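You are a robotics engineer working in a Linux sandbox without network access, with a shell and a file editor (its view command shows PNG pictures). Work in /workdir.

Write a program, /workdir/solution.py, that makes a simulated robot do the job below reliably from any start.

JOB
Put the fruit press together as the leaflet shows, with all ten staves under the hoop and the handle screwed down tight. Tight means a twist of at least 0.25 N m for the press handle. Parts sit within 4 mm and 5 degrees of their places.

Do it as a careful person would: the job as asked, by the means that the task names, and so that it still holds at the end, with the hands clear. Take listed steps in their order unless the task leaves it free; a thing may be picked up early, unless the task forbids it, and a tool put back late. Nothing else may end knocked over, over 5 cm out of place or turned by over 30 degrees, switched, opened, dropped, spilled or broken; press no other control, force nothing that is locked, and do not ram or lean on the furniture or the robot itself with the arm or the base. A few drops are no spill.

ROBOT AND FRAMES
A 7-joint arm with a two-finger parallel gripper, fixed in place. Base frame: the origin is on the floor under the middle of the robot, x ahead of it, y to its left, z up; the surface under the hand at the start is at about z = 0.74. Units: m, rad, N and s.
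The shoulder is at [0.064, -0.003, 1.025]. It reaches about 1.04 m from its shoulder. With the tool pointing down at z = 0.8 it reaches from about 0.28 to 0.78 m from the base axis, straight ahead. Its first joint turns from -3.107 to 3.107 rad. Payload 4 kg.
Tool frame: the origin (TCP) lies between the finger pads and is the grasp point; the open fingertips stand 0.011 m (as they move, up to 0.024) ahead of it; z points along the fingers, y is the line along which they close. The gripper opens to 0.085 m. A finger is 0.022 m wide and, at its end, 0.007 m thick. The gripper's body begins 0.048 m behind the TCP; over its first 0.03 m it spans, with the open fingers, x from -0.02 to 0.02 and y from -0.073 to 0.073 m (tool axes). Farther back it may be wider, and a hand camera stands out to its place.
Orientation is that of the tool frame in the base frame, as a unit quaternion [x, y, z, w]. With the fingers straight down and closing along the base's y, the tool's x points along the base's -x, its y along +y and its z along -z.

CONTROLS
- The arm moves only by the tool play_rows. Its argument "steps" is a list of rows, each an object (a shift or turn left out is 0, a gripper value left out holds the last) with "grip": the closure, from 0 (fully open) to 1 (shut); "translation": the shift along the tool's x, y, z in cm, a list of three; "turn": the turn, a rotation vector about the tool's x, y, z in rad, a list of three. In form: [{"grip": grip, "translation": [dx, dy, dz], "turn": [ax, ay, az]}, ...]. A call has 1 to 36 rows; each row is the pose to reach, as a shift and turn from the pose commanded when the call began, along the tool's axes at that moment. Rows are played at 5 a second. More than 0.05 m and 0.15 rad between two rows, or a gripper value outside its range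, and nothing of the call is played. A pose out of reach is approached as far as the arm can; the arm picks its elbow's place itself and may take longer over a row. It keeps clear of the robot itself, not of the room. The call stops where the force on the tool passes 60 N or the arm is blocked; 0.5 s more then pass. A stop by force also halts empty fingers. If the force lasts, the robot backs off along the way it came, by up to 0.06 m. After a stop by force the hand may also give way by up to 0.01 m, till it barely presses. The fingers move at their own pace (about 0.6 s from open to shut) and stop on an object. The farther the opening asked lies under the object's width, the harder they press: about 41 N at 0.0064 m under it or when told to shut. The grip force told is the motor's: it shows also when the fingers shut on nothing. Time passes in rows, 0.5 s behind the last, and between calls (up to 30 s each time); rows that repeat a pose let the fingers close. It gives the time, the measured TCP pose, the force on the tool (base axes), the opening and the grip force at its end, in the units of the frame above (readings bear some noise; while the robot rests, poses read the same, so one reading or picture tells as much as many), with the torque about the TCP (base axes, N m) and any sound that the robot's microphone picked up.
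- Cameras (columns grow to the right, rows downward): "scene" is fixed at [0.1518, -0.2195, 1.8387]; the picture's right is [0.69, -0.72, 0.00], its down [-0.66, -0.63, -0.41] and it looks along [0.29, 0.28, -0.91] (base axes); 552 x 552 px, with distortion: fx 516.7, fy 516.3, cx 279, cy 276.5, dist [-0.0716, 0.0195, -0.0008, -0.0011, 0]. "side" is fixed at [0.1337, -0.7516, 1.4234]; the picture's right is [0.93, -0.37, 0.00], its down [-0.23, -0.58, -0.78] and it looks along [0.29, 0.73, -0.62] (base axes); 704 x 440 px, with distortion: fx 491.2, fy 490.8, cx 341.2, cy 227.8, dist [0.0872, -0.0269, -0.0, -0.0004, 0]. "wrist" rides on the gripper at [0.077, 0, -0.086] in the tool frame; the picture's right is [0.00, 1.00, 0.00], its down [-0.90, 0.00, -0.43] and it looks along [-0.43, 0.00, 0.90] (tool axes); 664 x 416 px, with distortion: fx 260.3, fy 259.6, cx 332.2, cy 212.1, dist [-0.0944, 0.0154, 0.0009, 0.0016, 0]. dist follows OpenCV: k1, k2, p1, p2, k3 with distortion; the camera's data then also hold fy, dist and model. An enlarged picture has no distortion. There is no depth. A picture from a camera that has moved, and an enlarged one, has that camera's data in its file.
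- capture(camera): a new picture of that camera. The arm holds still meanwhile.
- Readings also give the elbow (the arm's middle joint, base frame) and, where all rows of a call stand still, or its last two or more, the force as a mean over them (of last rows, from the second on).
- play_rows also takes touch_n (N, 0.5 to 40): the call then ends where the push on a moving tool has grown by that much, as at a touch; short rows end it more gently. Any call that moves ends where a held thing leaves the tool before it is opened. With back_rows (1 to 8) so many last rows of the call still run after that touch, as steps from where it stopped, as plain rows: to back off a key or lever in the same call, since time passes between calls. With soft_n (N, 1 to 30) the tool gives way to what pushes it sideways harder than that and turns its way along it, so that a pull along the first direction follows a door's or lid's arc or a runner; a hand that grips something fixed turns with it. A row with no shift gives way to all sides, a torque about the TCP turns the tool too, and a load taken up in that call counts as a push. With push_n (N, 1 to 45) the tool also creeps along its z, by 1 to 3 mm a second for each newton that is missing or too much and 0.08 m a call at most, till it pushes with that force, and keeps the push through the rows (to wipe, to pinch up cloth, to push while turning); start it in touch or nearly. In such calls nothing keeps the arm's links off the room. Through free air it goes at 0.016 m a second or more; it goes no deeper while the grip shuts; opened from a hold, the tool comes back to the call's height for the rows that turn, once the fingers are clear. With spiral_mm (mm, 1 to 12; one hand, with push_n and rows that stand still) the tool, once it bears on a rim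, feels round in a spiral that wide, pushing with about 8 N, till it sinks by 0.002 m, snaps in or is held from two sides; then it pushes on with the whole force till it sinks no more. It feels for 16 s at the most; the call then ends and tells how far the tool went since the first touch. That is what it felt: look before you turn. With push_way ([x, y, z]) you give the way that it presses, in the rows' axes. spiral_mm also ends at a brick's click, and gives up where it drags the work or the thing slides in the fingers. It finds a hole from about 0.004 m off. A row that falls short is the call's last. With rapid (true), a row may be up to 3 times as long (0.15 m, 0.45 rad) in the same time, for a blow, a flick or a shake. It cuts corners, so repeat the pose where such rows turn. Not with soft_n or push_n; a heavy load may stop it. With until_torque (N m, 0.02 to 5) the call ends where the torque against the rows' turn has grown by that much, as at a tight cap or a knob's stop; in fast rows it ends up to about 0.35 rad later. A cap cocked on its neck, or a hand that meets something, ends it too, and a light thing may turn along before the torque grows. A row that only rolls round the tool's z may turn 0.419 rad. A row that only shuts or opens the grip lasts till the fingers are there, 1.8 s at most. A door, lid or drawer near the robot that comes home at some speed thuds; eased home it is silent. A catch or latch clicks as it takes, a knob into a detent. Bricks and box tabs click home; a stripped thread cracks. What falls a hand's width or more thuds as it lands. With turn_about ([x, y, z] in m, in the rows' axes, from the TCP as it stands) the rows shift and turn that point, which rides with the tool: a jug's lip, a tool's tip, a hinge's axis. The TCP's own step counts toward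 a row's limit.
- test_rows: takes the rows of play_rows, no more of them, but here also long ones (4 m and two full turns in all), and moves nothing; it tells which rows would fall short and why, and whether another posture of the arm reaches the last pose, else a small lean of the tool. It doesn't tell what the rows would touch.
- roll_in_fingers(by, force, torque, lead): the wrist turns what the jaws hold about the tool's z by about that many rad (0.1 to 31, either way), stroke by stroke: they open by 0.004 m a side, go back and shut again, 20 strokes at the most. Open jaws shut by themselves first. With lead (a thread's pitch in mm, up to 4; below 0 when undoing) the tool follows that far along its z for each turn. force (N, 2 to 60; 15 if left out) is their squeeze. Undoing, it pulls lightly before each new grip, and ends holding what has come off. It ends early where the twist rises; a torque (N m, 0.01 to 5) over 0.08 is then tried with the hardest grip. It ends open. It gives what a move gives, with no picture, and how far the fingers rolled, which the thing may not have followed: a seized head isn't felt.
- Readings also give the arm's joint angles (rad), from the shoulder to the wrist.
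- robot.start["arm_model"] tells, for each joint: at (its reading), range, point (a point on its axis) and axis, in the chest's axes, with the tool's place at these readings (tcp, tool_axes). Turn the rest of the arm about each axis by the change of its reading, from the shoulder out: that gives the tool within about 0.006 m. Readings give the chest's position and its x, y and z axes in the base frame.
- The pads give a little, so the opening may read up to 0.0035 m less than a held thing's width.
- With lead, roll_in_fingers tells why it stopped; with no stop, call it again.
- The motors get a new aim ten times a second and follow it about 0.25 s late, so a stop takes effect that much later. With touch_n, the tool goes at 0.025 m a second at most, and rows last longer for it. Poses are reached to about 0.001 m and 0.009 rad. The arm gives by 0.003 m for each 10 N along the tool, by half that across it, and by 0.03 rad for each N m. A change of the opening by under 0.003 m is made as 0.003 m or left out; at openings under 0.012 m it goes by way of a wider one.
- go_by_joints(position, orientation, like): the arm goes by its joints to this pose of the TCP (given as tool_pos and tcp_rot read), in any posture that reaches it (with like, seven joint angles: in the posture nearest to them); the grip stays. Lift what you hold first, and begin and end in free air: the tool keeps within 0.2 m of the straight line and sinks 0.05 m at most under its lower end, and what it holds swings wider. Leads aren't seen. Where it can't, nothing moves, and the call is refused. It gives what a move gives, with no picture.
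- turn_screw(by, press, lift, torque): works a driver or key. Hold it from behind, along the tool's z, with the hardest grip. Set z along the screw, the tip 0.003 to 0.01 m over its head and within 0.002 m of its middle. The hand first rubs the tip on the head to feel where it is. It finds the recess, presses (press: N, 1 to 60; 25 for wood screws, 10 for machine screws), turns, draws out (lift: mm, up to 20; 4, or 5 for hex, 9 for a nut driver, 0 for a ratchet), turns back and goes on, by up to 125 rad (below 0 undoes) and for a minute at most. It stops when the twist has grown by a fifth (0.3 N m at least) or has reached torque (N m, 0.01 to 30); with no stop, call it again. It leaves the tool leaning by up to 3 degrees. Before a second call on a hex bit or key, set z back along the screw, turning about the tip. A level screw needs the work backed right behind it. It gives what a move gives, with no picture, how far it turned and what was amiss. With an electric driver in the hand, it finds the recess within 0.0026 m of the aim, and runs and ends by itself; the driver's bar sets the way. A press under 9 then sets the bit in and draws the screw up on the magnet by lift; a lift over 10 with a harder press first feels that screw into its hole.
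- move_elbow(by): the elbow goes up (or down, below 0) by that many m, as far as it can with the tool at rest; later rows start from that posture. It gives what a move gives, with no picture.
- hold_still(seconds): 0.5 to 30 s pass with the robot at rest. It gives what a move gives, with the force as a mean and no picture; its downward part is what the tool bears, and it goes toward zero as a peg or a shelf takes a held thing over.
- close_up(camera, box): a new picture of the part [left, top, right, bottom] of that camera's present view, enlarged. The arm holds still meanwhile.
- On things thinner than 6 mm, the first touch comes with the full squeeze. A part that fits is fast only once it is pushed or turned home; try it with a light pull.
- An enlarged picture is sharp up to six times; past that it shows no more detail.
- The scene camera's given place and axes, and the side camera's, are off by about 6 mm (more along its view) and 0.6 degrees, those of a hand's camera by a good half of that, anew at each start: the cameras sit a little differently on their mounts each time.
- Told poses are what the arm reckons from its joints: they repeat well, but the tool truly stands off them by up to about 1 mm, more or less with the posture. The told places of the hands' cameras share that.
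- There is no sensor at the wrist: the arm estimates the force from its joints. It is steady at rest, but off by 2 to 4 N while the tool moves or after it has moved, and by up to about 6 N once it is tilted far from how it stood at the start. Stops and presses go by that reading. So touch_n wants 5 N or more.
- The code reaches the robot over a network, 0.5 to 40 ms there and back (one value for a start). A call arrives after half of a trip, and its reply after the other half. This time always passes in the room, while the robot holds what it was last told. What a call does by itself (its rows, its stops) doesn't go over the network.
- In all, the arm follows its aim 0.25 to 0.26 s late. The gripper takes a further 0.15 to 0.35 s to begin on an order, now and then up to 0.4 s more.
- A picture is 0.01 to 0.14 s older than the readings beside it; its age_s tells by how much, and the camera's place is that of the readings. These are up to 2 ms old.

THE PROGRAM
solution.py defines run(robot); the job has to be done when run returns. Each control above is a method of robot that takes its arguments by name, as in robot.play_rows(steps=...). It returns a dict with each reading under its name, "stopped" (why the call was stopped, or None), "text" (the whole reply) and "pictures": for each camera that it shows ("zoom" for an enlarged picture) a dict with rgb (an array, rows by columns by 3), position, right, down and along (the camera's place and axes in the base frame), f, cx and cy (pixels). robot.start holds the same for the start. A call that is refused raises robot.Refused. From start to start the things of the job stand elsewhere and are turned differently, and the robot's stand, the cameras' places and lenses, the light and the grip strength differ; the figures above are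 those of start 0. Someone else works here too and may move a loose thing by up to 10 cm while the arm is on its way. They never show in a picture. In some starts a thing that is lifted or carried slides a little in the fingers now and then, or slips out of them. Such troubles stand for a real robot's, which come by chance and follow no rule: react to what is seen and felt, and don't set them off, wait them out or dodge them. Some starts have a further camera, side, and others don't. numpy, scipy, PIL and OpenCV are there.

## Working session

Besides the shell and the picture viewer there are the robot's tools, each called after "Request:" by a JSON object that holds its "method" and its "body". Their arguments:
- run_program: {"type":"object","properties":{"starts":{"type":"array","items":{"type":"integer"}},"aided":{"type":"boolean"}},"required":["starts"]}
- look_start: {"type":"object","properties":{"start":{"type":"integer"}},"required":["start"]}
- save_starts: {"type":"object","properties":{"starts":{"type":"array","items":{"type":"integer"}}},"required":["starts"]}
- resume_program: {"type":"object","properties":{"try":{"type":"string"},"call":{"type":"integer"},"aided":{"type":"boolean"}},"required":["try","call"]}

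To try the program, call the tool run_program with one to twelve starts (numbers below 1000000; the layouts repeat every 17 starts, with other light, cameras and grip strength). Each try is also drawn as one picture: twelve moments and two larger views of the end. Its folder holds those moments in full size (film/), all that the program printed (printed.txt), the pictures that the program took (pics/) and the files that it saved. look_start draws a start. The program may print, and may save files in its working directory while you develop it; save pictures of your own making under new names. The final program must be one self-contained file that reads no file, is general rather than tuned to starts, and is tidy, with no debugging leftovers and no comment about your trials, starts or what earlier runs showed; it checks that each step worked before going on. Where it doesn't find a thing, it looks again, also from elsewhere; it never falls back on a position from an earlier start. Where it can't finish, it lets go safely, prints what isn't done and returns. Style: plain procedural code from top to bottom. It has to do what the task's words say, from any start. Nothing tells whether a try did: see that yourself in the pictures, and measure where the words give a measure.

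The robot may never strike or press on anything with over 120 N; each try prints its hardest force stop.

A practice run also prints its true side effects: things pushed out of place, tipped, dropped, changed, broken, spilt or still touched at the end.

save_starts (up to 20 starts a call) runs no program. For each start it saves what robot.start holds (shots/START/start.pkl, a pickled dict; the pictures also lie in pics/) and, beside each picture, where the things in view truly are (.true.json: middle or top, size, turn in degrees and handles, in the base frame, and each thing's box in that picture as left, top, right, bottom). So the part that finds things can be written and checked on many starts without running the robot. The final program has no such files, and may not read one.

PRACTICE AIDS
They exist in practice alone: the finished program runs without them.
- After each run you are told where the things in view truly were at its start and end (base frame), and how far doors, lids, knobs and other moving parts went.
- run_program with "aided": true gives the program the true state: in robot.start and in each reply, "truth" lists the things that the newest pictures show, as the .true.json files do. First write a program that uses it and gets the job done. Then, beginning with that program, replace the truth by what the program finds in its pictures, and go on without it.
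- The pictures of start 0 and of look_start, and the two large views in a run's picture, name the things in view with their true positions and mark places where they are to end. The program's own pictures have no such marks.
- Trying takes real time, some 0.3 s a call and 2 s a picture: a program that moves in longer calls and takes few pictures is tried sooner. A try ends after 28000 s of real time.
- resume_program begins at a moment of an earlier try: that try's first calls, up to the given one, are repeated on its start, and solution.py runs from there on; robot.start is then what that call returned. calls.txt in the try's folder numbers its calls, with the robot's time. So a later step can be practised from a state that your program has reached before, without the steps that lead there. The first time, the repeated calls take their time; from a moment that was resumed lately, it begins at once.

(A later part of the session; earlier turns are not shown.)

Request:
{"method": "run_program", "body": {"starts": [164,165,166,167,168,169,170,171], "aided": true}}

```text
start 164: the program ran to its end; ended at 1467 s after 926 calls; force stops 0; side effects: fruit hoop was dropped, not set down; fruit drain was dropped, not set down; picture: runs/028_start164/film.png
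truly, at the start (base frame, m): oak stave middle [0.525, -0.045, 0.787], turned -82.0 degrees; oak stave middle [0.604, 0.362, 0.787], turned -173.0 degrees; oak stave middle [0.39, 0.285, 0.787], turned -19.0 degrees; oak stave middle [0.57, 0.321, 0.787], turned 100.0 degrees; oak stave middle [0.412, 0.337, 0.787], turned -120.0 degrees; oak stave middle [0.368, -0.038, 0.787], turned -101.0 degrees; oak stave middle [0.703, -0.055, 0.787], turned -31.0 degrees; oak stave middle [0.444, -0.135, 0.787], turned 102.0 degrees; oak stave middle [0.463, 0.048, 0.787], turned -180.0 degrees; oak stave middle [0.779, -0.084, 0.787], turned -177.0 degrees; drain plate middle [0.557, -0.402, 0.749], turned -142.0 degrees; pressing disc middle [0.598, -0.554, 0.754], turned 0.0 degrees; pressure block middle [0.62, 0.441, 0.752], turned 109.0 degrees; pressure block middle [0.353, 0.193, 0.752], turned -22.0 degrees; basket hoop middle [0.875, -0.239, 0.749], turned 33.0 degrees; thrust collar middle [0.73, -0.388, 0.746], turned -19.0 degrees
truly, at the end (base frame, m): oak stave middle [0.533, -0.253, 0.83], turned -126.0 degrees; oak stave middle [0.635, -0.179, 0.83], turned -162.0 degrees; oak stave middle [0.509, -0.18, 0.83], turned -18.0 degrees; oak stave middle [0.509, -0.22, 0.83], turned -162.0 degrees; oak stave middle [0.61, -0.253, 0.831], turned -54.0 degrees; oak stave middle [0.572, -0.134, 0.83], turned -90.0 degrees; oak stave middle [0.611, -0.146, 0.83], turned -126.0 degrees; oak stave middle [0.534, -0.147, 0.83], turned 126.0 degrees; oak stave middle [0.572, -0.266, 0.831], turned 90.0 degrees; oak stave middle [0.634, -0.221, 0.831], turned -18.0 degrees; drain plate middle [0.572, -0.201, 0.808], turned -105.0 degrees; pressing disc middle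 [0.571, -0.2, 0.831], turned 0.0 degrees; pressure block middle [0.571, -0.2, 0.857], turned 79.0 degrees; pressure block middle [0.572, -0.2, 0.881], turned -37.0 degrees; basket hoop middle [0.571, -0.199, 0.873], turned 43.0 degrees; thrust collar middle [0.572, -0.199, 0.899], turned -20.0 degrees
Setback: the drain plate has slipped from the grip.
Setback: the drain plate has slipped from the grip.
Setback: the stave has slipped from the grip.
Setback: the stave has slipped from the grip.
Setback: the stave has slipped from the grip.
Setback: the stave has slipped from the grip.
Setback: the hoop has slipped from the grip.
Setback: the hoop has slipped from the grip.
Setback: the hoop has slipped from the grip.
Setback: the hoop has slipped from the grip.
The press is put together and its handle is tight.
real 2873 cpu 364 MB 382

start 165: the program ran to its end; ended at 1898 s after 1095 calls; force stops 0; side effects: none; picture: runs/028_start165/film.png
truly, at the start (base frame, m): oak stave middle [0.443, 0.398, 0.787], turned -124.0 degrees; oak stave middle [0.412, 0.292, 0.787], turned -32.0 degrees; oak stave middle [0.499, 0.103, 0.787], turned -22.0 degrees; oak stave middle [0.377, 0.196, 0.787], turned -97.0 degrees; oak stave middle [0.493, 0.169, 0.787], turned 12.0 degrees; oak stave middle [0.316, 0.027, 0.787], turned 132.0 degrees; oak stave middle [0.671, 0.365, 0.787], turned -152.0 degrees; oak stave middle [0.761, 0.158, 0.787], turned 65.0 degrees; oak stave middle [0.48, 0.478, 0.787], turned 98.0 degrees; oak stave middle [0.416, 0.157, 0.787], turned -106.0 degrees; drain plate middle [0.493, -0.297, 0.749], turned 58.0 degrees; pressing disc middle [0.725, -0.311, 0.754], turned -176.0 degrees; pressure block middle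 [0.346, 0.436, 0.752], turned 39.0 degrees; pressure block middle [0.652, 0.458, 0.752], turned 93.0 degrees; basket hoop middle [0.84, -0.109, 0.749], turned -138.0 degrees; thrust collar middle [0.463, -0.41, 0.746], turned 79.0 degrees
truly, at the end (base frame, m): oak stave middle [0.611, -0.047, 0.83], turned -126.0 degrees; oak stave middle [0.534, -0.047, 0.83], turned 126.0 degrees; oak stave middle [0.572, -0.166, 0.83], turned 90.0 degrees; oak stave middle [0.572, -0.034, 0.83], turned -90.0 degrees; oak stave middle [0.638, -0.118, 0.832], turned -18.0 degrees; oak stave middle [0.509, -0.079, 0.83], turned 162.0 degrees; oak stave middle [0.633, -0.08, 0.831], turned -162.0 degrees; oak stave middle [0.61, -0.153, 0.83], turned 126.0 degrees; oak stave middle [0.509, -0.12, 0.83], turned 18.0 degrees; oak stave middle [0.533, -0.153, 0.83], turned -126.0 degrees; drain plate middle [0.573, -0.099, 0.808], turned 59.0 degrees; pressing disc middle [0.572, -0.099, 0.831], turned -176.0 degrees; pressure block middle [0.572, -0.099, 0.857], turned 11.0 degrees; pressure block middle [0.572, -0.1, 0.881], turned 33.0 degrees; basket hoop middle [0.745, -0.042, 0.749], turned 14.0 degrees; thrust collar middle [0.463, -0.41, 0.746], turned 79.0 degrees
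Setback: the fingers did not close on the drain plate.
Setback: the stave has slipped from the grip.
Setback: the stave has slipped from the grip.
Setback: the stave has slipped from the grip.
Setback: the stave has slipped from the grip.
Setback: the stave has slipped from the grip.
Setback: the hoop has slipped from the grip.
Setback: the hoop has slipped from the grip.
Setback: the hoop is not where it was drawn to.
Setback: the hoop is not where it was drawn to.
Setback: the fingers did not close on the hoop.
Setback: the hoop is not where it was drawn to.
Setback: the hoop is not where it was drawn to.
Setback: the hoop is not where it was drawn to.
Setback: the hoop is not where it was drawn to.
Not done: fit hoop, fit collar, fit handle, tighten handle
real 3649 cpu 533 MB 404

start 166: the program ran to its end; ended at 1900 s after 1123 calls; force stops 0; side effects: none; picture: runs/028_start166/film.png
truly, at the start (base frame, m): oak stave middle [0.76, -0.088, 0.787], turned 135.0 degrees; oak stave middle [0.352, 0.22, 0.787], turned -153.0 degrees; oak stave middle [0.561, -0.124, 0.787], turned -9.0 degrees; oak stave middle [0.717, 0.287, 0.787], turned 158.0 degrees; oak stave middle [0.724, 0.021, 0.787], turned -18.0 degrees; oak stave middle [0.671, 0.096, 0.787], turned -88.0 degrees; oak stave middle [0.588, 0.251, 0.787], turned -98.0 degrees; oak stave middle [0.31, -0.083, 0.787], turned 6.0 degrees; oak stave middle [0.782, 0.097, 0.787], turned -152.0 degrees; oak stave middle [0.766, -0.135, 0.787], turned -111.0 degrees; drain plate middle [0.384, -0.515, 0.749], turned -53.0 degrees; pressing disc middle [0.728, -0.552, 0.754], turned -5.0 degrees; pressure block middle [0.457, 0.087, 0.752], turned -162.0 degrees; pressure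 block middle [0.617, 0.356, 0.752], turned 124.0 degrees; basket hoop middle [0.896, -0.343, 0.749], turned 146.0 degrees; thrust collar middle [0.362, -0.279, 0.746], turned 14.0 degrees
truly, at the end (base frame, m): oak stave middle [0.572, -0.366, 0.83], turned 90.0 degrees; oak stave middle [0.611, -0.247, 0.83], turned -126.0 degrees; oak stave middle [0.533, -0.247, 0.83], turned -54.0 degrees; oak stave middle [0.611, -0.353, 0.83], turned 126.0 degrees; oak stave middle [0.572, -0.235, 0.831], turned -90.0 degrees; oak stave middle [0.533, -0.353, 0.83], turned -125.0 degrees; oak stave middle [0.509, -0.32, 0.83], turned -162.0 degrees; oak stave middle [0.51, -0.279, 0.83], turned -18.0 degrees; oak stave middle [0.635, -0.32, 0.83], turned 162.0 degrees; oak stave middle [0.635, -0.279, 0.83], turned -162.0 degrees; drain plate middle [0.572, -0.3, 0.808], turned -53.0 degrees; pressing disc middle [0.572, -0.3, 0.831], turned -5.0 degrees; pressure block middle [0.572, -0.3, 0.881], turned -136.0 degrees; pressure block middle [0.572, -0.3, 0.857], turned 65.0 degrees; basket hoop middle [0.572, -0.301, 0.873], turned 163.0 degrees; thrust collar middle [0.571, -0.3, 0.899], turned -1.0 degrees
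Setback: the block has slipped from the grip.
Setback: the block has slipped from the grip.
Setback: the stave has slipped from the grip.
Setback: the stave has slipped from the grip.
Setback: the stave has slipped from the grip.
Setback: the stave has slipped from the grip.
Setback: the stave has slipped from the grip.
Setback: the stave has slipped from the grip.
Setback: the stave has slipped from the grip.
Setback: the hoop has slipped from the grip.
Setback: the hoop has slipped from the grip.
Setback: the handle has slipped from the grip.
The press is put together and its handle is tight.
real 3445 cpu 483 MB 416

start 167: the program ran to its end; ended at 1417 s after 838 calls; force stops 0; side effects: none; picture: runs/028_start167/film.png
truly, at the start (base frame, m): oak stave middle [0.55, 0.119, 0.787], turned -72.0 degrees; oak stave middle [0.715, 0.187, 0.787], turned -134.0 degrees; oak stave middle [0.737, -0.001, 0.787], turned 117.0 degrees; oak stave middle [0.421, 0.142, 0.787], turned 151.0 degrees; oak stave middle [0.486, 0.026, 0.787], turned -111.0 degrees; oak stave middle [0.422, -0.008, 0.787], turned 124.0 degrees; oak stave middle [0.776, -0.106, 0.787], turned -38.0 degrees; oak stave middle [0.572, 0.059, 0.787], turned 11.0 degrees; oak stave middle [0.729, -0.069, 0.787], turned 161.0 degrees; oak stave middle [0.703, 0.104, 0.787], turned -65.0 degrees; drain plate middle [0.49, -0.353, 0.749], turned 113.0 degrees; pressing disc middle [0.655, -0.284, 0.754], turned -1.0 degrees; pressure block middle [0.461, 0.265, 0.752], turned -78.0 degrees; pressure block middle [0.71, 0.346, 0.752], turned 80.0 degrees; basket hoop middle [0.931, -0.115, 0.749], turned -75.0 degrees; thrust collar middle [0.709, -0.454, 0.746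], turned 153.0 degrees
truly, at the end (base frame, m): oak stave middle [0.572, -0.166, 0.83], turned -90.0 degrees; oak stave middle [0.533, -0.153, 0.83], turned -126.0 degrees; oak stave middle [0.61, -0.047, 0.83], turned -126.0 degrees; oak stave middle [0.611, -0.153, 0.83], turned 126.0 degrees; oak stave middle [0.572, -0.034, 0.83], turned 90.0 degrees; oak stave middle [0.533, -0.047, 0.83], turned 126.0 degrees; oak stave middle [0.634, -0.121, 0.83], turned -18.0 degrees; oak stave middle [0.635, -0.08, 0.83], turned 18.0 degrees; oak stave middle [0.509, -0.08, 0.83], turned 162.0 degrees; oak stave middle [0.509, -0.121, 0.83], turned -162.0 degrees; drain plate middle [0.572, -0.1, 0.808], turned 112.0 degrees; pressing disc middle [0.572, -0.099, 0.831], turned 0.0 degrees; pressure block middle [0.571, -0.101, 0.857], turned -94.0 degrees; pressure block middle [0.572, -0.1, 0.881], turned 50.0 degrees; basket hoop middle [0.572, -0.099, 0.872], turned -104.0 degrees; thrust collar middle [0.573, -0.1, 0.899], turned 180.0 degrees
Setback: the stave has slipped from the grip.
Setback: the stave has slipped from the grip.
Setback: the stave has slipped from the grip.
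Setback: the stave is not where it was drawn to.
Setback: the stave has slipped from the grip.
Setback: the stave has slipped from the grip.
Setback: the stave has slipped from the grip.
Setback: the stave has slipped from the grip.
The press is put together and its handle is tight.
real 2865 cpu 368 MB 378

start 168: the program ran to its end; ended at 1393 s after 871 calls; force stops 0; side effects: none; picture: runs/028_start168/film.png
truly, at the start (base frame, m): oak stave middle [0.608, 0.085, 0.787], turned -161.0 degrees; oak stave middle [0.438, 0.332, 0.787], turned -162.0 degrees; oak stave middle [0.386, 0.33, 0.787], turned 8.0 degrees; oak stave middle [0.394, 0.112, 0.787], turned -116.0 degrees; oak stave middle [0.479, 0.141, 0.787], turned -156.0 degrees; oak stave middle [0.741, 0.082, 0.787], turned 141.0 degrees; oak stave middle [0.724, 0.528, 0.787], turned 109.0 degrees; oak stave middle [0.649, 0.402, 0.787], turned -122.0 degrees; oak stave middle [0.341, 0.22, 0.787], turned -65.0 degrees; oak stave middle [0.425, 0.014, 0.787], turned -147.0 degrees; drain plate middle [0.413, -0.332, 0.749], turned 80.0 degrees; pressing disc middle [0.566, -0.305, 0.754], turned -87.0 degrees; pressure block middle [0.547, 0.523, 0.752], turned 66.0 degrees; pressure block middle [0.538, 0.44, 0.752], turned 104.0 degrees; basket hoop middle [0.856, -0.164, 0.749], turned 12.0 degrees; thrust collar middle [0.745, -0.346, 0.746], turned 149.0 degrees
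truly, at the end (base frame, m): oak stave middle [0.509, -0.121, 0.83], turned -162.0 degrees; oak stave middle [0.611, -0.154, 0.83], turned 126.0 degrees; oak stave middle [0.635, -0.079, 0.83], turned 18.0 degrees; oak stave middle [0.509, -0.08, 0.83], turned -18.0 degrees; oak stave middle [0.61, -0.047, 0.83], turned -126.0 degrees; oak stave middle [0.533, -0.047, 0.83], turned 126.0 degrees; oak stave middle [0.635, -0.12, 0.83], turned -18.0 degrees; oak stave middle [0.572, -0.166, 0.83], turned -90.0 degrees; oak stave middle [0.572, -0.034, 0.83], turned -90.0 degrees; oak stave middle [0.534, -0.153, 0.831], turned -126.0 degrees; drain plate middle [0.573, -0.099, 0.808], turned 65.0 degrees; pressing disc middle [0.572, -0.1, 0.831], turned -88.0 degrees; pressure block middle [0.572, -0.1, 0.857], turned -47.0 degrees; pressure block middle [0.572, -0.1, 0.881], turned 154.0 degrees; basket hoop middle [0.572, -0.1, 0.873], turned 12.0 degrees; thrust collar middle [0.572, -0.099, 0.899], turned 164.0 degrees
Setback: the block has slipped from the grip.
Setback: the block has slipped from the grip.
Setback: the stave has slipped from the grip.
Setback: the stave has slipped from the grip.
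Setback: the stave has slipped from the grip.
Setback: the stave has slipped from the grip.
Setback: the stave has slipped from the grip.
Setback: the stave has slipped from the grip.
Setback: the hoop has slipped from the grip.
The press is put together and its handle is tight.
real 2764 cpu 309 MB 406

start 169: the program ran to its end; ended at 1936 s after 1170 calls; force stops 0; side effects: fruit hoop was dropped, not set down; fruit collar was dropped, not set down; fruit handle was dropped, not set down; picture: runs/028_start169/film.png
truly, at the start (base frame, m): oak stave middle [0.434, 0.155, 0.787], turned 149.0 degrees; oak stave middle [0.549, -0.05, 0.787], turned -45.0 degrees; oak stave middle [0.68, 0.227, 0.787], turned 62.0 degrees; oak stave middle [0.765, 0.173, 0.787], turned -112.0 degrees; oak stave middle [0.395, 0.031, 0.787], turned -84.0 degrees; oak stave middle [0.639, -0.022, 0.787], turned -125.0 degrees; oak stave middle [0.633, 0.354, 0.787], turned 120.0 degrees; oak stave middle [0.677, 0.037, 0.787], turned -85.0 degrees; oak stave middle [0.472, 0.063, 0.787], turned 53.0 degrees; oak stave middle [0.529, 0.397, 0.787], turned 167.0 degrees; drain plate middle [0.391, -0.293, 0.749], turned 93.0 degrees; pressing disc middle [0.762, -0.459, 0.754], turned -126.0 degrees; pressure block middle [0.75, 0.271, 0.752], turned 113.0 degrees; pressure block middle [0.345, 0.173, 0.752], turned -19.0 degrees; basket hoop middle [0.867, -0.182, 0.749], turned -176.0 degrees; thrust collar middle [0.486, -0.522, 0.746], turned 123.0 degrees
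truly, at the end (base frame, m): oak stave middle [0.572, -0.266, 0.83], turned 90.0 degrees; oak stave middle [0.611, -0.253, 0.831], turned -53.0 degrees; oak stave middle [0.634, -0.22, 0.831], turned 162.0 degrees; oak stave middle [0.634, -0.179, 0.83], turned -162.0 degrees; oak stave middle [0.509, -0.22, 0.83], turned -162.0 degrees; oak stave middle [0.572, -0.134, 0.83], turned 90.0 degrees; oak stave middle [0.534, -0.147, 0.83], turned 126.0 degrees; oak stave middle [0.611, -0.146, 0.83], turned -126.0 degrees; oak stave middle [0.533, -0.253, 0.83], turned 54.0 degrees; oak stave middle [0.509, -0.18, 0.83], turned 162.0 degrees; drain plate middle [0.573, -0.199, 0.808], turned 93.0 degrees; pressing disc middle [0.573, -0.2, 0.831], turned -142.0 degrees; pressure block middle [0.573, -0.2, 0.881], turned 39.0 degrees; pressure block middle [0.571, -0.2, 0.857], turned -66.0 degrees; basket hoop middle [0.57, -0.199, 0.873], turned 169.0 degrees; thrust collar middle [0.572, -0.2, 0.899], turned 125.0 degrees
Setback: the pressing disc is not where it was seen.
Setback: the block has slipped from the grip.
Setback: the block has slipped from the grip.
Setback: the block is not where it was drawn to.
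Setback: the stave has slipped from the grip.
Setback: the stave has slipped from the grip.
Setback: the stave has slipped from the grip.
Setback: the stave has slipped from the grip.
Setback: the stave has slipped from the grip.
Setback: the hoop has slipped from the grip.
Setback: the collar has slipped from the grip.
Setback: the handle has slipped from the grip.
Setback: the handle is not where it was drawn to.
Setback: the handle has slipped from the grip.
The press is put together and its handle is tight.
real 3787 cpu 492 MB 414

start 170: the program ran to its end; ended at 2079 s after 1332 calls; force stops 0; side effects: fruit hoop was dropped, not set down; fruit collar was dropped, not set down; picture: runs/028_start170/film.png
truly, at the start (base frame, m): oak stave middle [0.476, 0.119, 0.787], turned -102.0 degrees; oak stave middle [0.594, 0.093, 0.787], turned 155.0 degrees; oak stave middle [0.658, 0.478, 0.787], turned -50.0 degrees; oak stave middle [0.498, 0.077, 0.787], turned 139.0 degrees; oak stave middle [0.321, 0.097, 0.787], turned -152.0 degrees; oak stave middle [0.343, -0.013, 0.787], turned -26.0 degrees; oak stave middle [0.423, 0.108, 0.787], turned -145.0 degrees; oak stave middle [0.678, 0.128, 0.787], turned 52.0 degrees; oak stave middle [0.356, 0.048, 0.787], turned 109.0 degrees; oak stave middle [0.403, 0.221, 0.787], turned 113.0 degrees; drain plate middle [0.462, -0.344, 0.749], turned 169.0 degrees; pressing disc middle [0.691, -0.235, 0.754], turned -68.0 degrees; pressure block middle [0.27, 0.364, 0.752], turned 20.0 degrees; pressure block middle [0.683, 0.224, 0.752], turned 164.0 degrees; basket hoop middle [0.756, -0.049, 0.749], turned 9.0 degrees; thrust collar middle [0.318, -0.085, 0.746], turned -91.0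 degrees
truly, at the end (base frame, m): oak stave middle [0.561, 0.004, 0.831], turned -126.0 degrees; oak stave middle [0.484, 0.003, 0.83], turned 126.0 degrees; oak stave middle [0.56, -0.103, 0.83], turned -54.0 degrees; oak stave middle [0.585, -0.07, 0.83], turned 162.0 degrees; oak stave middle [0.459, -0.07, 0.83], turned -162.0 degrees; oak stave middle [0.46, -0.03, 0.83], turned -18.0 degrees; oak stave middle [0.522, -0.115, 0.831], turned 90.0 degrees; oak stave middle [0.483, -0.103, 0.83], turned 54.0 degrees; oak stave middle [0.585, -0.029, 0.83], turned -162.0 degrees; oak stave middle [0.522, 0.016, 0.83], turned 90.0 degrees; drain plate middle [0.522, -0.049, 0.808], turned 139.0 degrees; pressing disc middle [0.522, -0.05, 0.831], turned -104.0 degrees; pressure block middle [0.522, -0.05, 0.881], turned -39.0 degrees; pressure block middle [0.522, -0.05, 0.857], turned 133.0 degrees; basket hoop middle [0.522, -0.05, 0.873], turned 61.0 degrees; thrust collar middle [0.522, -0.05, 0.899], turned 28.0 degrees
Setback: the pressing disc is not where it was seen.
Setback: the stave has slipped from the grip.
Setback: the stave has slipped from the grip.
Setback: the stave has slipped from the grip.
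Setback: the stave has slipped from the grip.
Setback: the stave has slipped from the grip.
Setback: the stave has slipped from the grip.
Setback: the stave has slipped from the grip.
Setback: the stave has slipped from the grip.
Setback: the hoop has slipped from the grip.
Setback: the hoop has slipped from the grip.
Setback: the hoop has slipped from the grip.
Setback: no hoop is to be seen where the hand can get at it.
Setback: no hoop is to be seen where the hand can get at it.
Setback: the hoop is not where it was drawn to.
Setback: no hoop is to be seen where the hand can get at it.
Setback: no hoop is to be seen where the hand can get at it.
Setback: the collar has slipped from the grip.
The press is put together and its handle is tight.
real 3862 cpu 577 MB 435

start 171: the program ran to its end; ended at 1578 s after 979 calls; force stops 0; side effects: none; picture: runs/028_start171/film.png
truly, at the start (base frame, m): oak stave middle [0.313, 0.121, 0.787], turned 23.0 degrees; oak stave middle [0.342, 0.01, 0.787], turned -72.0 degrees; oak stave middle [0.709, 0.109, 0.787], turned 144.0 degrees; oak stave middle [0.534, 0.508, 0.787], turned -100.0 degrees; oak stave middle [0.597, 0.499, 0.787], turned -158.0 degrees; oak stave middle [0.639, 0.229, 0.787], turned 173.0 degrees; oak stave middle [0.639, 0.377, 0.787], turned -176.0 degrees; oak stave middle [0.714, 0.306, 0.787], turned 110.0 degrees; oak stave middle [0.348, 0.069, 0.787], turned 65.0 degrees; oak stave middle [0.322, 0.349, 0.787], turned -30.0 degrees; drain plate middle [0.43, -0.338, 0.749], turned -107.0 degrees; pressing disc middle [0.697, -0.338, 0.754], turned -151.0 degrees; pressure block middle [0.522, 0.429, 0.752], turned 67.0 degrees; pressure block middle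 [0.714, 0.435, 0.752], turned 70.0 degrees; basket hoop middle [0.779, -0.102, 0.749], turned -100.0 degrees; thrust collar middle [0.475, -0.453, 0.746], turned -116.0 degrees
truly, at the end (base frame, m): oak stave middle [0.561, -0.047, 0.83], turned 54.0 degrees; oak stave middle [0.522, -0.036, 0.831], turned -90.0 degrees; oak stave middle [0.522, -0.166, 0.83], turned 90.0 degrees; oak stave middle [0.46, -0.08, 0.83], turned -18.0 degrees; oak stave middle [0.585, -0.08, 0.83], turned -162.0 degrees; oak stave middle [0.483, -0.047, 0.83], turned 126.0 degrees; oak stave middle [0.584, -0.121, 0.83], turned 162.0 degrees; oak stave middle [0.56, -0.153, 0.83], turned 126.0 degrees; oak stave middle [0.483, -0.153, 0.83], turned 54.0 degrees; oak stave middle [0.459, -0.12, 0.83], turned -162.0 degrees; drain plate middle [0.522, -0.099, 0.808], turned -107.0 degrees; pressing disc middle [0.522, -0.099, 0.831], turned -165.0 degrees; pressure block middle [0.523, -0.101, 0.857], turned 107.0 degrees; pressure block middle [0.522, -0.1, 0.881], turned 55.0 degrees; basket hoop middle [0.523, -0.1, 0.873], turned -102.0 degrees; thrust collar middle [0.522, -0.1, 0.899], turned -89.0 degrees
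Setback: the stave has slipped from the grip.
Setback: the stave has slipped from the grip.
Setback: the stave has slipped from the grip.
Setback: the stave has slipped from the grip.
Setback: the stave has slipped from the grip.
Setback: the stave has slipped from the grip.
Setback: the stave is not where it was drawn to.
Setback: the hoop has slipped from the grip.
Setback: the handle has slipped from the grip.
Setback: the handle has slipped from the grip.
Setback: the handle has slipped from the grip.
The press is put together and its handle is tight.
real 3097 cpu 369 MB 382
```

```bash
cd /workdir/runs; grep -n -i "hoop\|INJECT" 028_start165/dbg.txt | cut -c1-260 | tail -50; grep close_up 028_start165/calls.txt | cut -d' ' -f1 | tail -100 | tr '\n' ' '; grep hold_still 028_start165/calls.txt | tr '\n' ';'
```

```text
360:868 1472.1 TROUBLE the fingers did not close on the hoop [0.7731 0.0182 0.7751] 0.0051 None
362:907 1507.0 hoop 0.018 [0.73]
363:912 1524.3 confirm hoop [ 0.7541 -0.0549  0.7499] [0. 0. 1.] True 0.73 0.66
366:912 1524.3 is_at hoop 0.38 3.9
367:912 1524.3 hoop 0.018 [0.73]
368:916 1536.7 confirm hoop [ 0.7541 -0.055   0.7499] [0. 0. 1.] True 0.73 0.68
369:916 1536.7 fallen hoop [0.7  0.75 0.75 0.7  0.75 0.54 0.5  0.26 0.33]
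370:920 1553.9 confirm hoop [ 0.7542 -0.055   0.7485] [-0.0191  0.0223 -0.9996] False 0.7 0.71
371:920 1553.9 confirm hoop [ 0.7536 -0.0547  0.7492] [ 0.0294 -0.029  -0.9991] False 0.75 0.72
372:920 1553.9 confirm hoop [ 0.7539 -0.0545  0.7479] [ 0.0323  0.0072 -0.9995] False 0.75 0.74
373:920 1553.9 confirm hoop [ 0.751  -0.0514  0.7601] [-0.1014  0.0074 -0.9948] False 0.7 0.67
374:920 1553.9 confirm hoop [ 0.7508 -0.0545  0.7551] [ 0.038  -0.032  -0.9988] False 0.75 0.7
376:920 1553.9 drag hoop [ 0.7539 -0.0545  0.7479] [-0.0279  0.0178 -0.9995] [0.   0.06 0.  ] 0.0
380:928 1590.9 TROUBLE the hoop is not where it was drawn to [0.6407 0.1232 1.0209] 0.085 None
382:966 1622.1 hoop 0.018 [0.7]
385:966 1622.1 is_at hoop 0.37 3.0
386:966 1622.1 hoop 0.018 [0.7]
387:971 1640.9 confirm hoop [ 0.7537 -0.0521  0.7499] [0. 0. 1.] True 0.7 0.67
388:971 1640.9 fallen hoop [0.72 0.71 0.73 0.72 0.7  0.49 0.47 0.18 0.51]
389:975 1657.5 confirm hoop [ 0.7536 -0.052   0.7504] [-0.0029  0.0057 -1.    ] False 0.72 0.7
390:975 1657.5 confirm hoop [ 0.7537 -0.052   0.7504] [-0.0064 -0.0009 -1.    ] False 0.71 0.72
391:975 1657.5 confirm hoop [ 0.7536 -0.052   0.7504] [-0.0071 -0.0005 -1.    ] False 0.73 0.72
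392:975 1657.5 confirm hoop [ 0.7536 -0.052   0.7504] [-0.0078  0.     -1.    ] False 0.72 0.71
393:975 1657.5 confirm hoop [ 0.7534 -0.0519  0.7487] [-0.0344  0.0284 -0.999 ] False 0.7 0.77
395:975 1657.5 drag hoop [ 0.7534 -0.0519  0.7487] [-0.0428  0.0125 -0.999 ] [0.   0.06 0.  ] 0.0
399:983 1691.8 TROUBLE the hoop is not where it was drawn to [0.64   0.1261 1.0211] 0.085 None
401:1020 1721.8 hoop 0.018 [0.65 0.2 ]
404:1020 1721.8 is_at hoop 0.38 4.1
405:1020 1721.8 hoop 0.018 [0.65 0.2 ]
406:1025 1740.3 confirm hoop [ 0.7509 -0.0474  0.7499] [0. 0. 1.] True 0.65 0.55
407:1025 1740.3 fallen hoop [0.75 0.67 0.68 0.67 0.69 0.41]
408:1029 1755.3 confirm hoop [ 0.7532 -0.0491  0.7512] [-0.0098 -0.0034 -0.9999] False 0.75 0.69
409:1029 1755.3 confirm hoop [ 0.7525 -0.0432  0.7575] [-0.0743  0.1191 -0.9901] False 0.67 0.62
410:1029 1755.3 confirm hoop [ 0.7483 -0.0476  0.7573] [-0.0324 -0.0486 -0.9983] False 0.68 0.62
411:1029 1755.3 confirm hoop [ 0.7528 -0.0437  0.7584] [-0.1704 -0.0121 -0.9853] False 0.67 0.68
412:1029 1755.3 confirm hoop [ 0.7492 -0.0474  0.7563] [ 0.0044 -0.049  -0.9988] False 0.69 0.65
414:1029 1755.3 drag hoop [ 0.7532 -0.0491  0.7512] [-0.0099 -0.0032 -0.9999] [-0.0424  0.0424  0.    ] 0.0
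418:1037 1790.8 TROUBLE the hoop is not where it was drawn to [0.5988 0.1135 1.0209] 0.0846 None
420:1074 1820.9 hoop 0.018 [0.64 0.17 0.16 0.1 ]
423:1074 1820.9 is_at hoop 0.37 3.1
424:1074 1820.9 hoop 0.018 [0.64 0.17 0.16 0.1 ]
425:1079 1840.3 confirm hoop [ 0.7446 -0.0379  0.7499] [0. 0. 1.] True 0.64 0.53
426:1079 1840.3 fallen hoop [0.78 0.77 0.68 0.69 0.68 0.41]
427:1083 1857.4 confirm hoop [ 0.7468 -0.0432  0.7515] [-0.0067  0.0124 -0.9999] False 0.78 0.7
428:1083 1857.4 confirm hoop [ 0.7468 -0.0433  0.7515] [-0.011   0.0083 -0.9999] False 0.77 0.68
429:1083 1857.4 confirm hoop [ 0.7455 -0.0399  0.7528] [-0.0974  0.0393 -0.9945] False 0.68 0.67
430:1083 1857.4 confirm hoop [ 0.7455 -0.0426  0.7508] [ 0.0386  0.0241 -0.999 ] False 0.69 0.63
431:1083 1857.4 confirm hoop [ 0.7466 -0.0378  0.7549] [ 0.0045  0.1336 -0.991 ] False 0.68 0.62
433:1083 1857.4 drag hoop [ 0.7468 -0.0432  0.7515] [-0.0139 -0.0019 -0.9999] [0.   0.06 0.  ] 0.0
437:1091 1896.3 TROUBLE the hoop is not where it was drawn to [0.631  0.1332 1.0218] 0.085 None
903 904 906 907 910 912 914 916 918 920 926 928 930 934 935 937 938 940 941 943 944 946 947 950 951 953 954 956 957 959 960 962 963 965 966 969 971 973 975 981 983 985 989 990 992 993 995 996 998 999 1001 1002 1004 1005 1007 1008 1010 1011 1013 1014 1016 1017 1019 1020 1023 1025 1027 1029 1035 1037 1039 1043 1044 1046 1047 1049 1050 1052 1053 1055 1056 1058 1059 1061 1062 1064 1065 1067 1068 1070 1071 1073 1074 1077 1079 1081 1083 1089 1091 1093 1 1.0 s hold_still;57 96.2 s hold_still;204 344.8 s hold_still;356 605.9 s hold_still;407 675.5 s hold_still;531 881.6 s hold_still;581 965.9 s hold_still;668 1111.4 s hold_still;718 1207.2 s hold_still;773 1314.1 s hold_still;828 1420.4 s hold_still;871 1473.2 s hold_still;931 1592.2 s hold_still;986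 1693.1 s hold_still;1040 1792.0 s hold_still;1094 1897.6 s hold_still;
```

View /workdir/runs/028_start165/film.png

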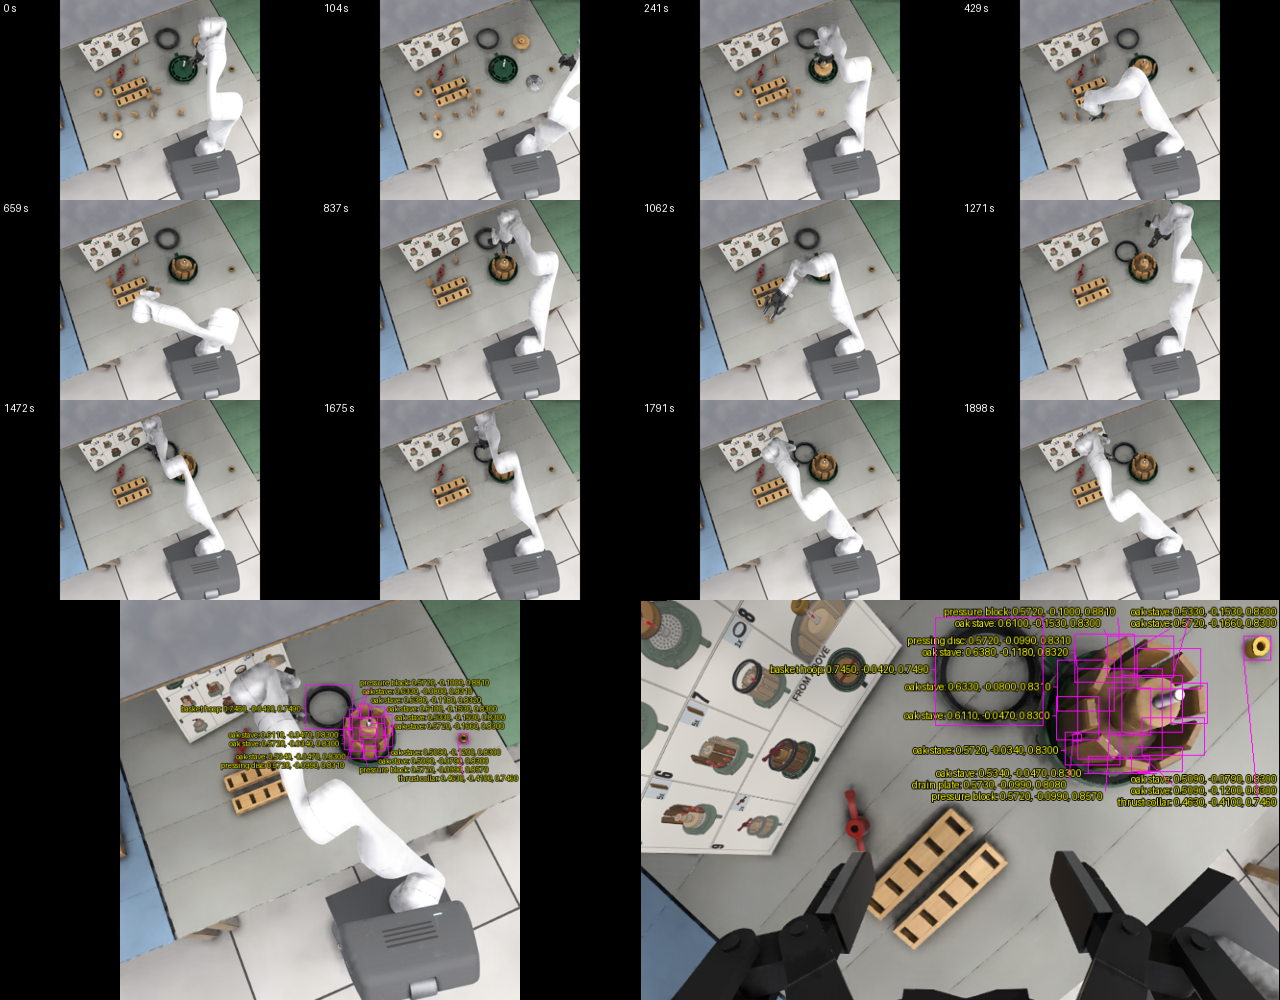

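```bash
cd /workdir/runs; grep -n -i "hoop" 028_start170/dbg.txt | cut -c1-220 | sed -n '1,200p' | awk -F: '$1>330' | head -90; grep hold_still 028_start170/calls.txt | tr '\n' ';'
```

```text
374:813 1296.2 plan hoop press 0.25 lean 0.0 0.0 gap 0.002 width 0.014
375:816 1302.9 pick hoop [ 0.7568 -0.0485  0.7402] [ 0.2347 -0.6858  0.    ] 0.64
377:820 1308.2 INJECT hoop 1 6 16 [0.5733, 0.0175, 0.9898] thud
378:821 1312.8 TROUBLE the hoop has slipped from the grip [0.5733 0.0175 0.9898] 0.0 None
380:860 1345.5 hoop 0.018 [0.45]
383:860 1345.5 is_at hoop 0.42 3.0
384:860 1345.5 hoop 0.018 [0.45]
385:860 1345.5 fallen hoop [0.92 0.92 0.91 0.92 0.91 0.5  0.48 0.43 0.45 0.37 0.41]
386:865 1376.0 confirm hoop [ 0.6942 -0.0559  0.7806] [-0.0743  0.3896  0.918 ] False 0.92 0.9
387:865 1376.0 confirm hoop [ 0.6941 -0.0559  0.7806] [-0.1732 -0.3571  0.9179] False 0.92 0.88
388:865 1376.0 confirm hoop [ 0.6941 -0.0559  0.7807] [-0.0517 -0.3943  0.9175] False 0.91 0.88
389:865 1376.0 confirm hoop [ 0.6942 -0.0559  0.7806] [0.1083 0.3808 0.9183] False 0.92 0.89
390:865 1376.0 confirm hoop [ 0.6941 -0.0559  0.7806] [-0.1359 -0.3743  0.9173] False 0.91 0.89
392:865 1376.0 plan hoop [ 0.44   -0.3     0.7402] 0.42 lean 0.21 0.2 gap 0.0 width 0.014
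393:868 1386.4 pick hoop [ 0.6904 -0.0555  0.7719] [-0.7822  0.0108  0.    ] 0.64
395:872 1391.9 INJECT hoop 1 3 20 [0.6455, -0.0492, 0.9879] thud
396:873 1396.7 TROUBLE the hoop has slipped from the grip [ 0.6443 -0.05    0.9894] 0.0 None
398:911 1427.4 hoop 0.018 [0.44]
401:911 1427.4 is_at hoop 0.48 2.4
402:911 1427.4 hoop 0.018 [0.44]
403:911 1427.4 fallen hoop [0.92 0.91 0.91 0.92 0.71 0.5  0.48 0.39]
404:916 1457.7 confirm hoop [ 0.7099 -0.0602  0.7809] [0.1534 0.3663 0.9178] False 0.92 0.86
405:916 1457.7 confirm hoop [ 0.7099 -0.0602  0.7809] [-0.3304  0.2198  0.9179] False 0.91 0.89
406:916 1457.7 confirm hoop [ 0.7099 -0.0603  0.7809] [ 0.287  -0.273   0.9182] False 0.91 0.88
407:916 1457.7 confirm hoop [ 0.7099 -0.0602  0.7809] [-0.3838  0.0991  0.9181] False 0.92 0.88
408:916 1457.7 confirm hoop [ 0.7105 -0.0604  0.7823] [-0.3634 -0.0973 -0.9266] False 0.71 0.56
410:916 1457.7 plan hoop [ 0.44   -0.3     0.7402] 0.48 lean 0.24 0.2 gap 0.0 width 0.014
411:919 1467.9 pick hoop [ 0.7062 -0.0598  0.7722] [-0.5191  0.2624  0.    ] 0.71
417:931 1484.7 is_at hoop 0.87 1.0
418:931 1484.7 plan hoop press 0.24 lean 0.0 0.0 gap 0.002 width 0.014
419:935 1493.4 pick hoop [ 0.44   -0.3     0.7402] [ 0.1669 -0.4037  0.    ] 0.87
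421:939 1498.8 INJECT hoop 1 5 17 [0.5036, -0.1265, 0.9894] thud
422:940 1502.7 TROUBLE the hoop has slipped from the grip [ 0.5037 -0.1268  0.9884] 0.0 None
424:978 1533.3 hoop 0.018 [0.47]
427:978 1533.3 is_at hoop 0.44 3.4
428:978 1533.3 hoop 0.018 [0.47]
429:978 1533.3 fallen hoop [0.51 0.43 0.48]
430:990 1568.3 fallen hoop [0.41 0.37 0.37 0.18 0.42 0.2  0.41 0.4  0.42 0.21 0.39 0.46 0.5  0.12]
432:990 1568.3 TROUBLE no hoop is to be seen where the hand can get at it [ 0.5491 -0.0958  1.0265] 0.0853 None
434:1028 1610.7 hoop 0.018 [0.5]
437:1028 1610.7 is_at hoop 0.41 3.3
438:1028 1610.7 hoop 0.018 [0.5]
439:1028 1610.7 fallen hoop []
440:1040 1643.6 fallen hoop [0.42 0.47 0.38 0.44 0.47 0.34 0.36 0.46 0.12 0.34 0.3  0.38 0.3  0.39]
442:1040 1643.6 TROUBLE no hoop is to be seen where the hand can get at it [ 0.5482 -0.0959  1.0273] 0.0853 None
444:1078 1684.4 hoop 0.018 [0.52]
447:1078 1684.4 is_at hoop 0.43 2.6
448:1078 1684.4 hoop 0.018 [0.52]
449:1078 1684.4 fallen hoop [0.51 0.57 0.53 0.42 0.51 0.51]
450:1083 1706.8 confirm hoop [ 0.4402 -0.2972  0.7575] [-0.1295  0.0527 -0.9902] False 0.57 0.6
452:1083 1706.8 drag hoop [ 0.4402 -0.2972  0.7575] [-0.0758 -0.1174 -0.9902] [0.0554 0.023  0.    ] 0.0
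455:1091 1737.2 TROUBLE the hoop is not where it was drawn to [ 0.4588 -0.1111  1.0199] 0.0853 None
457:1129 1767.0 hoop 0.018 [0.47]
460:1129 1767.0 is_at hoop 0.43 3.3
461:1129 1767.0 hoop 0.018 [0.47]
462:1129 1767.0 fallen hoop [0.47 0.5  0.45 0.46 0.46]
463:1141 1799.5 fallen hoop [0.48 0.39 0.39 0.42 0.46 0.5  0.43 0.49 0.4  0.4  0.13 0.14 0.38 0.42]
465:1141 1799.5 TROUBLE no hoop is to be seen where the hand can get at it [ 0.5485 -0.0956  1.0279] 0.0853 None
467:1179 1840.3 hoop 0.018 [0.5]
470:1179 1840.3 is_at hoop 0.41 3.2
471:1179 1840.3 hoop 0.018 [0.5]
472:1179 1840.3 fallen hoop [0.48]
473:1191 1873.6 fallen hoop [0.36 0.5  0.41 0.41 0.37 0.44 0.45 0.35 0.52 0.42 0.51 0.12 0.12 0.39]
475:1191 1873.6 TROUBLE no hoop is to be seen where the hand can get at it [ 0.5481 -0.096   1.0277] 0.0853 None
477:1229 1915.2 hoop 0.018 [0.47]
480:1229 1915.2 is_at hoop 0.47 2.3
481:1229 1915.2 hoop 0.018 [0.47]
482:1229 1915.2 fallen hoop [0.49 0.57 0.57 0.5  0.45]
483:1234 1941.4 confirm hoop [ 0.4511 -0.2889  0.762 ] [-0.1886 -0.0022  0.982 ] False 0.57 0.53
484:1234 1941.4 confirm hoop [ 0.4494 -0.2954  0.7477] [ 0.0185 -0.0106  0.9998] False 0.57 0.91
486:1234 1941.4 plan hoop press 0.34 lean 0.02 0.0 gap 0.002 width 0.014
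487:1237 1956.5 pick hoop [ 0.4493 -0.2956  0.7382] [ 0.0625 -0.2267  0.    ] 0.71
494:1249 1972.6 is_at hoop 0.92 0.7
1 1.0 s hold_still;72 126.7 s hold_still;168 275.9 s hold_still;262 409.9 s hold_still;349 539.8 s hold_still;429 692.4 s hold_still;481 781.3 s hold_still;549 893.9 s hold_still;669 1057.7 s hold_still;720 1142.1 s hold_still;824 1313.8 s hold_still;876 1397.8 s hold_still;943 1503.8 s hold_still;993 1580.4 s hold_still;1043 1654.5 s hold_still;1094 1738.3 s hold_still;1144 1810.1 s hold_still;1194 1885.0 s hold_still;1261 1988.9 s hold_still;1331 2078.6 s hold_still;
```

```bash
cd /workdir/dev; cat lib.py; ls ../runs/028_start170/*.pkl; sed -n 372,376p ../runs/028_start170/dbg.txt | cut -c1-200; grep -h " hoop 0.018" ../runs/02[3-8]_*/dbg.txt | awk '{print $5}' | tr -d '[]' | sort | uniq -c | tr '\n' ';'
```

```text
import glob,pickle,json,os,time
for _f in sorted(glob.glob('/workdir/dev/src/*.py')): exec(compile(open(_f).read(),_f,'exec'))
np.set_printoptions(precision=4,suppress=True,linewidth=200)
def dbg(*a): print(*a)
TRUTH=pickle.load(open('/workdir/dev/truth.pkl','rb'))
def load_views(d,sel=None,fmin=0):
    """views of a run folder, by call number"""
    st,L=pickle.load(open(d+'/log.pkl','rb')); V={}
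    for f,n in zip(sorted(glob.glob(d+'/pics/*zoom.png'),key=lambda f:int(os.path.basename(f).split('_')[0])),[i+1 for i,l in enumerate(L) if l[0]=='close_up']):
        if sel is not None and n not in sel: continue
        j=json.load(open(f[:-3]+'json'))
        if j['f']<fmin: continue
        j['rgb']=cv2.imread(f)[:,:,::-1]; note([l[2] for l in L[:n] if 'tool_pos' in l[2]][-1]); V[n]=make_view(j)
    return V
def survey_views(k): return list(load_views(glob.glob(f'/workdir/runs/00[78]_start{k}')[0],fmin=350).values())
def overlay(v,things,g=0.7,sc=1.0):
    im=(255*(v.rgb[:,:,::-1]/255.)**g).astype(np.uint8); im=cv2.resize(im,None,fx=sc,fy=sc,interpolation=cv2.INTER_CUBIC)
    for t in things:
        for u in (project(v,visible_edges(v,t)[0])+0.5)*sc-0.5: cv2.circle(im,(int(u[0]*16),int(u[1]*16)),14,(255,0,255),-1,cv2.LINE_AA,4)
    return im
def tile(ims,cols,out='/tmp/a.png'):
    H=max(i.shape[0] for i in ims);W=max(i.shape[1] for i in ims); M=np.zeros((-(-len(ims)//cols)*H,cols*W,3),np.uint8)
    for k,i in enumerate(ims): M[k//cols*H:k//cols*H+i.shape[0],k%cols*W:k%cols*W+i.shape[1]]=i
    cv2.imwrite(out,M)
state.held=None; state.mount=np.zeros(6); state.table=0.74; state.things=[]
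NAMES={'oak stave':STAVE,'drain plate':PLATE,'pressing disc':DISC,'pressure block':BLOCK,'basket hoop':HOOP,'thrust collar':COLLAR}
SHAPES={s.name:s for s in (PAN,STAVE,PLATE,DISC,BLOCK,HOOP,COLLAR,HANDLE,RACK)}
def load_world(d):
    W=pickle.load(open(d+'/world.pkl','rb')); state.mount=W['mount']; state.white=W['white']; state.clutter=W['clutter']
    state.things=[make_thing(SHAPES[n],p,a) for n,p,a in W['things']]; state.pan=state.things[0]; state.pan.placed=True; state.table=state.pan.position[2]
def dbg_state(*a): pass
def load_state(d,e):
    state.mount=e['mount']; state.white=e['white']; state.things=[make_thing(SHAPES[n],p,a) for n,p,a,_ in e['things']]
    for t,x in zip(state.things,e['things']): t.placed=x[3]
    state.pan=state.things[0]; state.table=state.pan.position[2]
    return load_views(d,[e['call']])[e['call']],state.things[e['index']]
def topmap(sc=1.0):
    im=np.full((780,520,3),255,np.uint8)
    def px(p): return tuple(((p[:2]-MAP_CORNER)/CELL).astype(int))
    for p in state.clutter: cv2.circle(im,px(p),1,(0,0,255) if p[2]>0.78 else (0,160,255),-1)
    for t in state.things:
        for p in to_world(t,t.shape.hull): cv2.circle(im,px(p),0,(0,0,0),-1)
    return cv2.resize(im[::-1],None,fx=sc,fy=sc)
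def load_w(f):
    W=pickle.load(open(f,'rb')); state.mount=W['mount']; state.white=W['white']; state.clutter=W['clutter']; state.spout=W.get('spout',0.0)
    state.things=[make_thing(SHAPES[e[0]],e[1],e[2]) for e in W['things']]; state.pan=state.things[0]; state.table=state.pan.position[2]
    for t,e in zip(state.things,W['things']): t.placed=e[3] if len(e)>3 else t.shape is PAN
    state.spread=Delaunay(W['spread'] if 'spread' in W else np.vstack([to_world(t,t.shape.hull)[:,:2] for t in state.things]))
state.chance=np.random.default_rng(0); state.doubt=0; state.visited=[]; state.misses=0; state.foreign=np.zeros((0,3))
def dbg_scene(): pass
def pic_files(d):
    st,L=pickle.load(open(d+'/log.pkl','rb')); F={}
    key=lambda f:int(os.path.basename(f).split('_')[0])
    for kind,name in (('zoom','close_up'),('scene','capture')):
        fs=sorted(glob.glob(d+'/pics/*_%s.png'%kind),key=key); ns=[i+1 for i,l in enumerate(L) if l[0]==name]
        if kind=='scene': fs=fs[len(fs)-len(ns):]
        F.update(zip(ns,fs))
    return F
def lab(im,t):
    im=im.copy(); cv2.putText(im,str(t),(3,14),0,0.5,(0,255,255),1); return im
NV=22
def worlds(d): return sorted(int(re.findall(r'world_(\d+)',f)[0]) for f in glob.glob(d+'/world_*.pkl'))
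def survey_before(d,call):
    st,L=pickle.load(open(d+'/log.pkl','rb'))
    ns=[i+1 for i,l in enumerate(L[:call]) if l[0]=='close_up' and l[1]['box'] in ([0,0,378,237],[285,0,664,237])][-NV:]
    return list(load_views(d,ns).values())
def first_rack(d):
    W=pickle.load(open(d+'/world_%d.pkl'%worlds(d)[0],'rb')); c=W['clutter']; return c[abs(c[:,2]-W['things'][0][1][2]-0.024)<1e-6]
import re
def crop(v,p,things=(),h=70,sc=2):
    u=project(v,np.array(p))
    if not in_picture(v,u): return None
    h2=int(h*v.focal/457); s2=sc*h/h2
    im=overlay(v,things,sc=s2); im=cv2.copyMakeBorder(im,h*sc,h*sc,h*sc,h*sc,0); u=(u*s2).astype(int)
    return im[u[1]:u[1]+2*h*sc,u[0]:u[0]+2*h*sc]
def crops(V,p,things=(),n=5,**k):
    V=sorted(V,key=lambda v:norm(project(v,np.array(p))-np.array(v.rgb.shape[1::-1])/2))
    c=[x for x in (crop(v,p,things,**k) for v in V) if x is not None]
    return (c+[c[0]*0]*n)[:n]
_LOGS={}
def logof(d):
    if d not in _LOGS: _LOGS[d]=pickle.load(open(d+'/log.pkl','rb'))[1]
    return _LOGS[d]
def truth_at(d,call):
    L=logof(d); ns=[i for i,l in enumerate(L[:call]) if l[0]=='close_up' and l[1]['box'] in ([0,0,378,237],[285,0,664,237])][-NV:]; T=[]
    for i in ns[::-1]:
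        for e in L[i][2].get('truth') or []:
            if e['name'] in NAMES and all(norm(np.array(e['centre'])-x['centre'])>0.004 for x in T): T.append(e)
    return T
def fallen_truth(d,call):
    out=[]
    for e in truth_at(d,call):
        c=np.array(e['centre']); sh=NAMES[e['name']]; r=norm((c-state.pan.position)[:2]); tilt=min(e['tilt'],180-e['tilt']) if sh.reversible else e['tilt']
        if tilt<5 and (e['foot_top_z'][0]<0.743 or r<0.004 or sh is STAVE and abs(r-0.066)<0.003 and abs(c[2]-0.83)<0.003): continue
        out.append((sh,c,e['tilt']))
    return out
../runs/028_start170/log.pkl
../runs/028_start170/states.pkl
../runs/028_start170/world_1040.pkl
../runs/028_start170/world_106.pkl
../runs/028_start170/world_1083.pkl
../runs/028_start170/world_1141.pkl
../runs/028_start170/world_1191.pkl
../runs/028_start170/world_1234.pkl
../runs/028_start170/world_1296.pkl
../runs/028_start170/world_203.pkl
../runs/028_start170/world_303.pkl
../runs/028_start170/world_390.pkl
../runs/028_start170/world_469.pkl
../runs/028_start170/world_49.pkl
../runs/028_start170/world_521.pkl
../runs/028_start170/world_589.pkl
../runs/028_start170/world_709.pkl
../runs/028_start170/world_759.pkl
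../runs/028_start170/world_865.pkl
../runs/028_start170/world_916.pkl
../runs/028_start170/world_990.pkl
810 1294.0 down [-0.0979  0.5115  1.0173] [0.0006 0.0038 0.0043] [-0.2, -0.1, 2.3]
813 1296.2 is_at stave 0.98 1.2
813 1296.2 plan hoop press 0.25 lean 0.0 0.0 gap 0.002 width 0.014
816 1302.9 pick hoop [ 0.7568 -0.0485  0.7402] [ 0.2347 -0.6858  0.    ] 0.64
818 1306.4 grip 0.0143 40.1 [-0.3929 -0.0735 -0.8187] [0.8, -1.3, 1.2]
      2 0.37;      2 0.44;      2 0.45;      6 0.47;      4 0.5;      6 0.52;      2 0.53;      2 0.54;     12 0.55;      2 0.57;      3 0.59;      2 0.64;      2 0.65;      2 0.67;      2 0.68;      2 0.7;      1 0.72;      2 0.73;      1 0.77;      1 0.8;      3 0.82;      9 0.83;     13 0.84;     12 0.85;      9 0.86;     21 0.87;     12 0.88;     21 0.89;     25 0.9;     21 0.91;      8 0.92;      1 0.93;      1 0.94;
```

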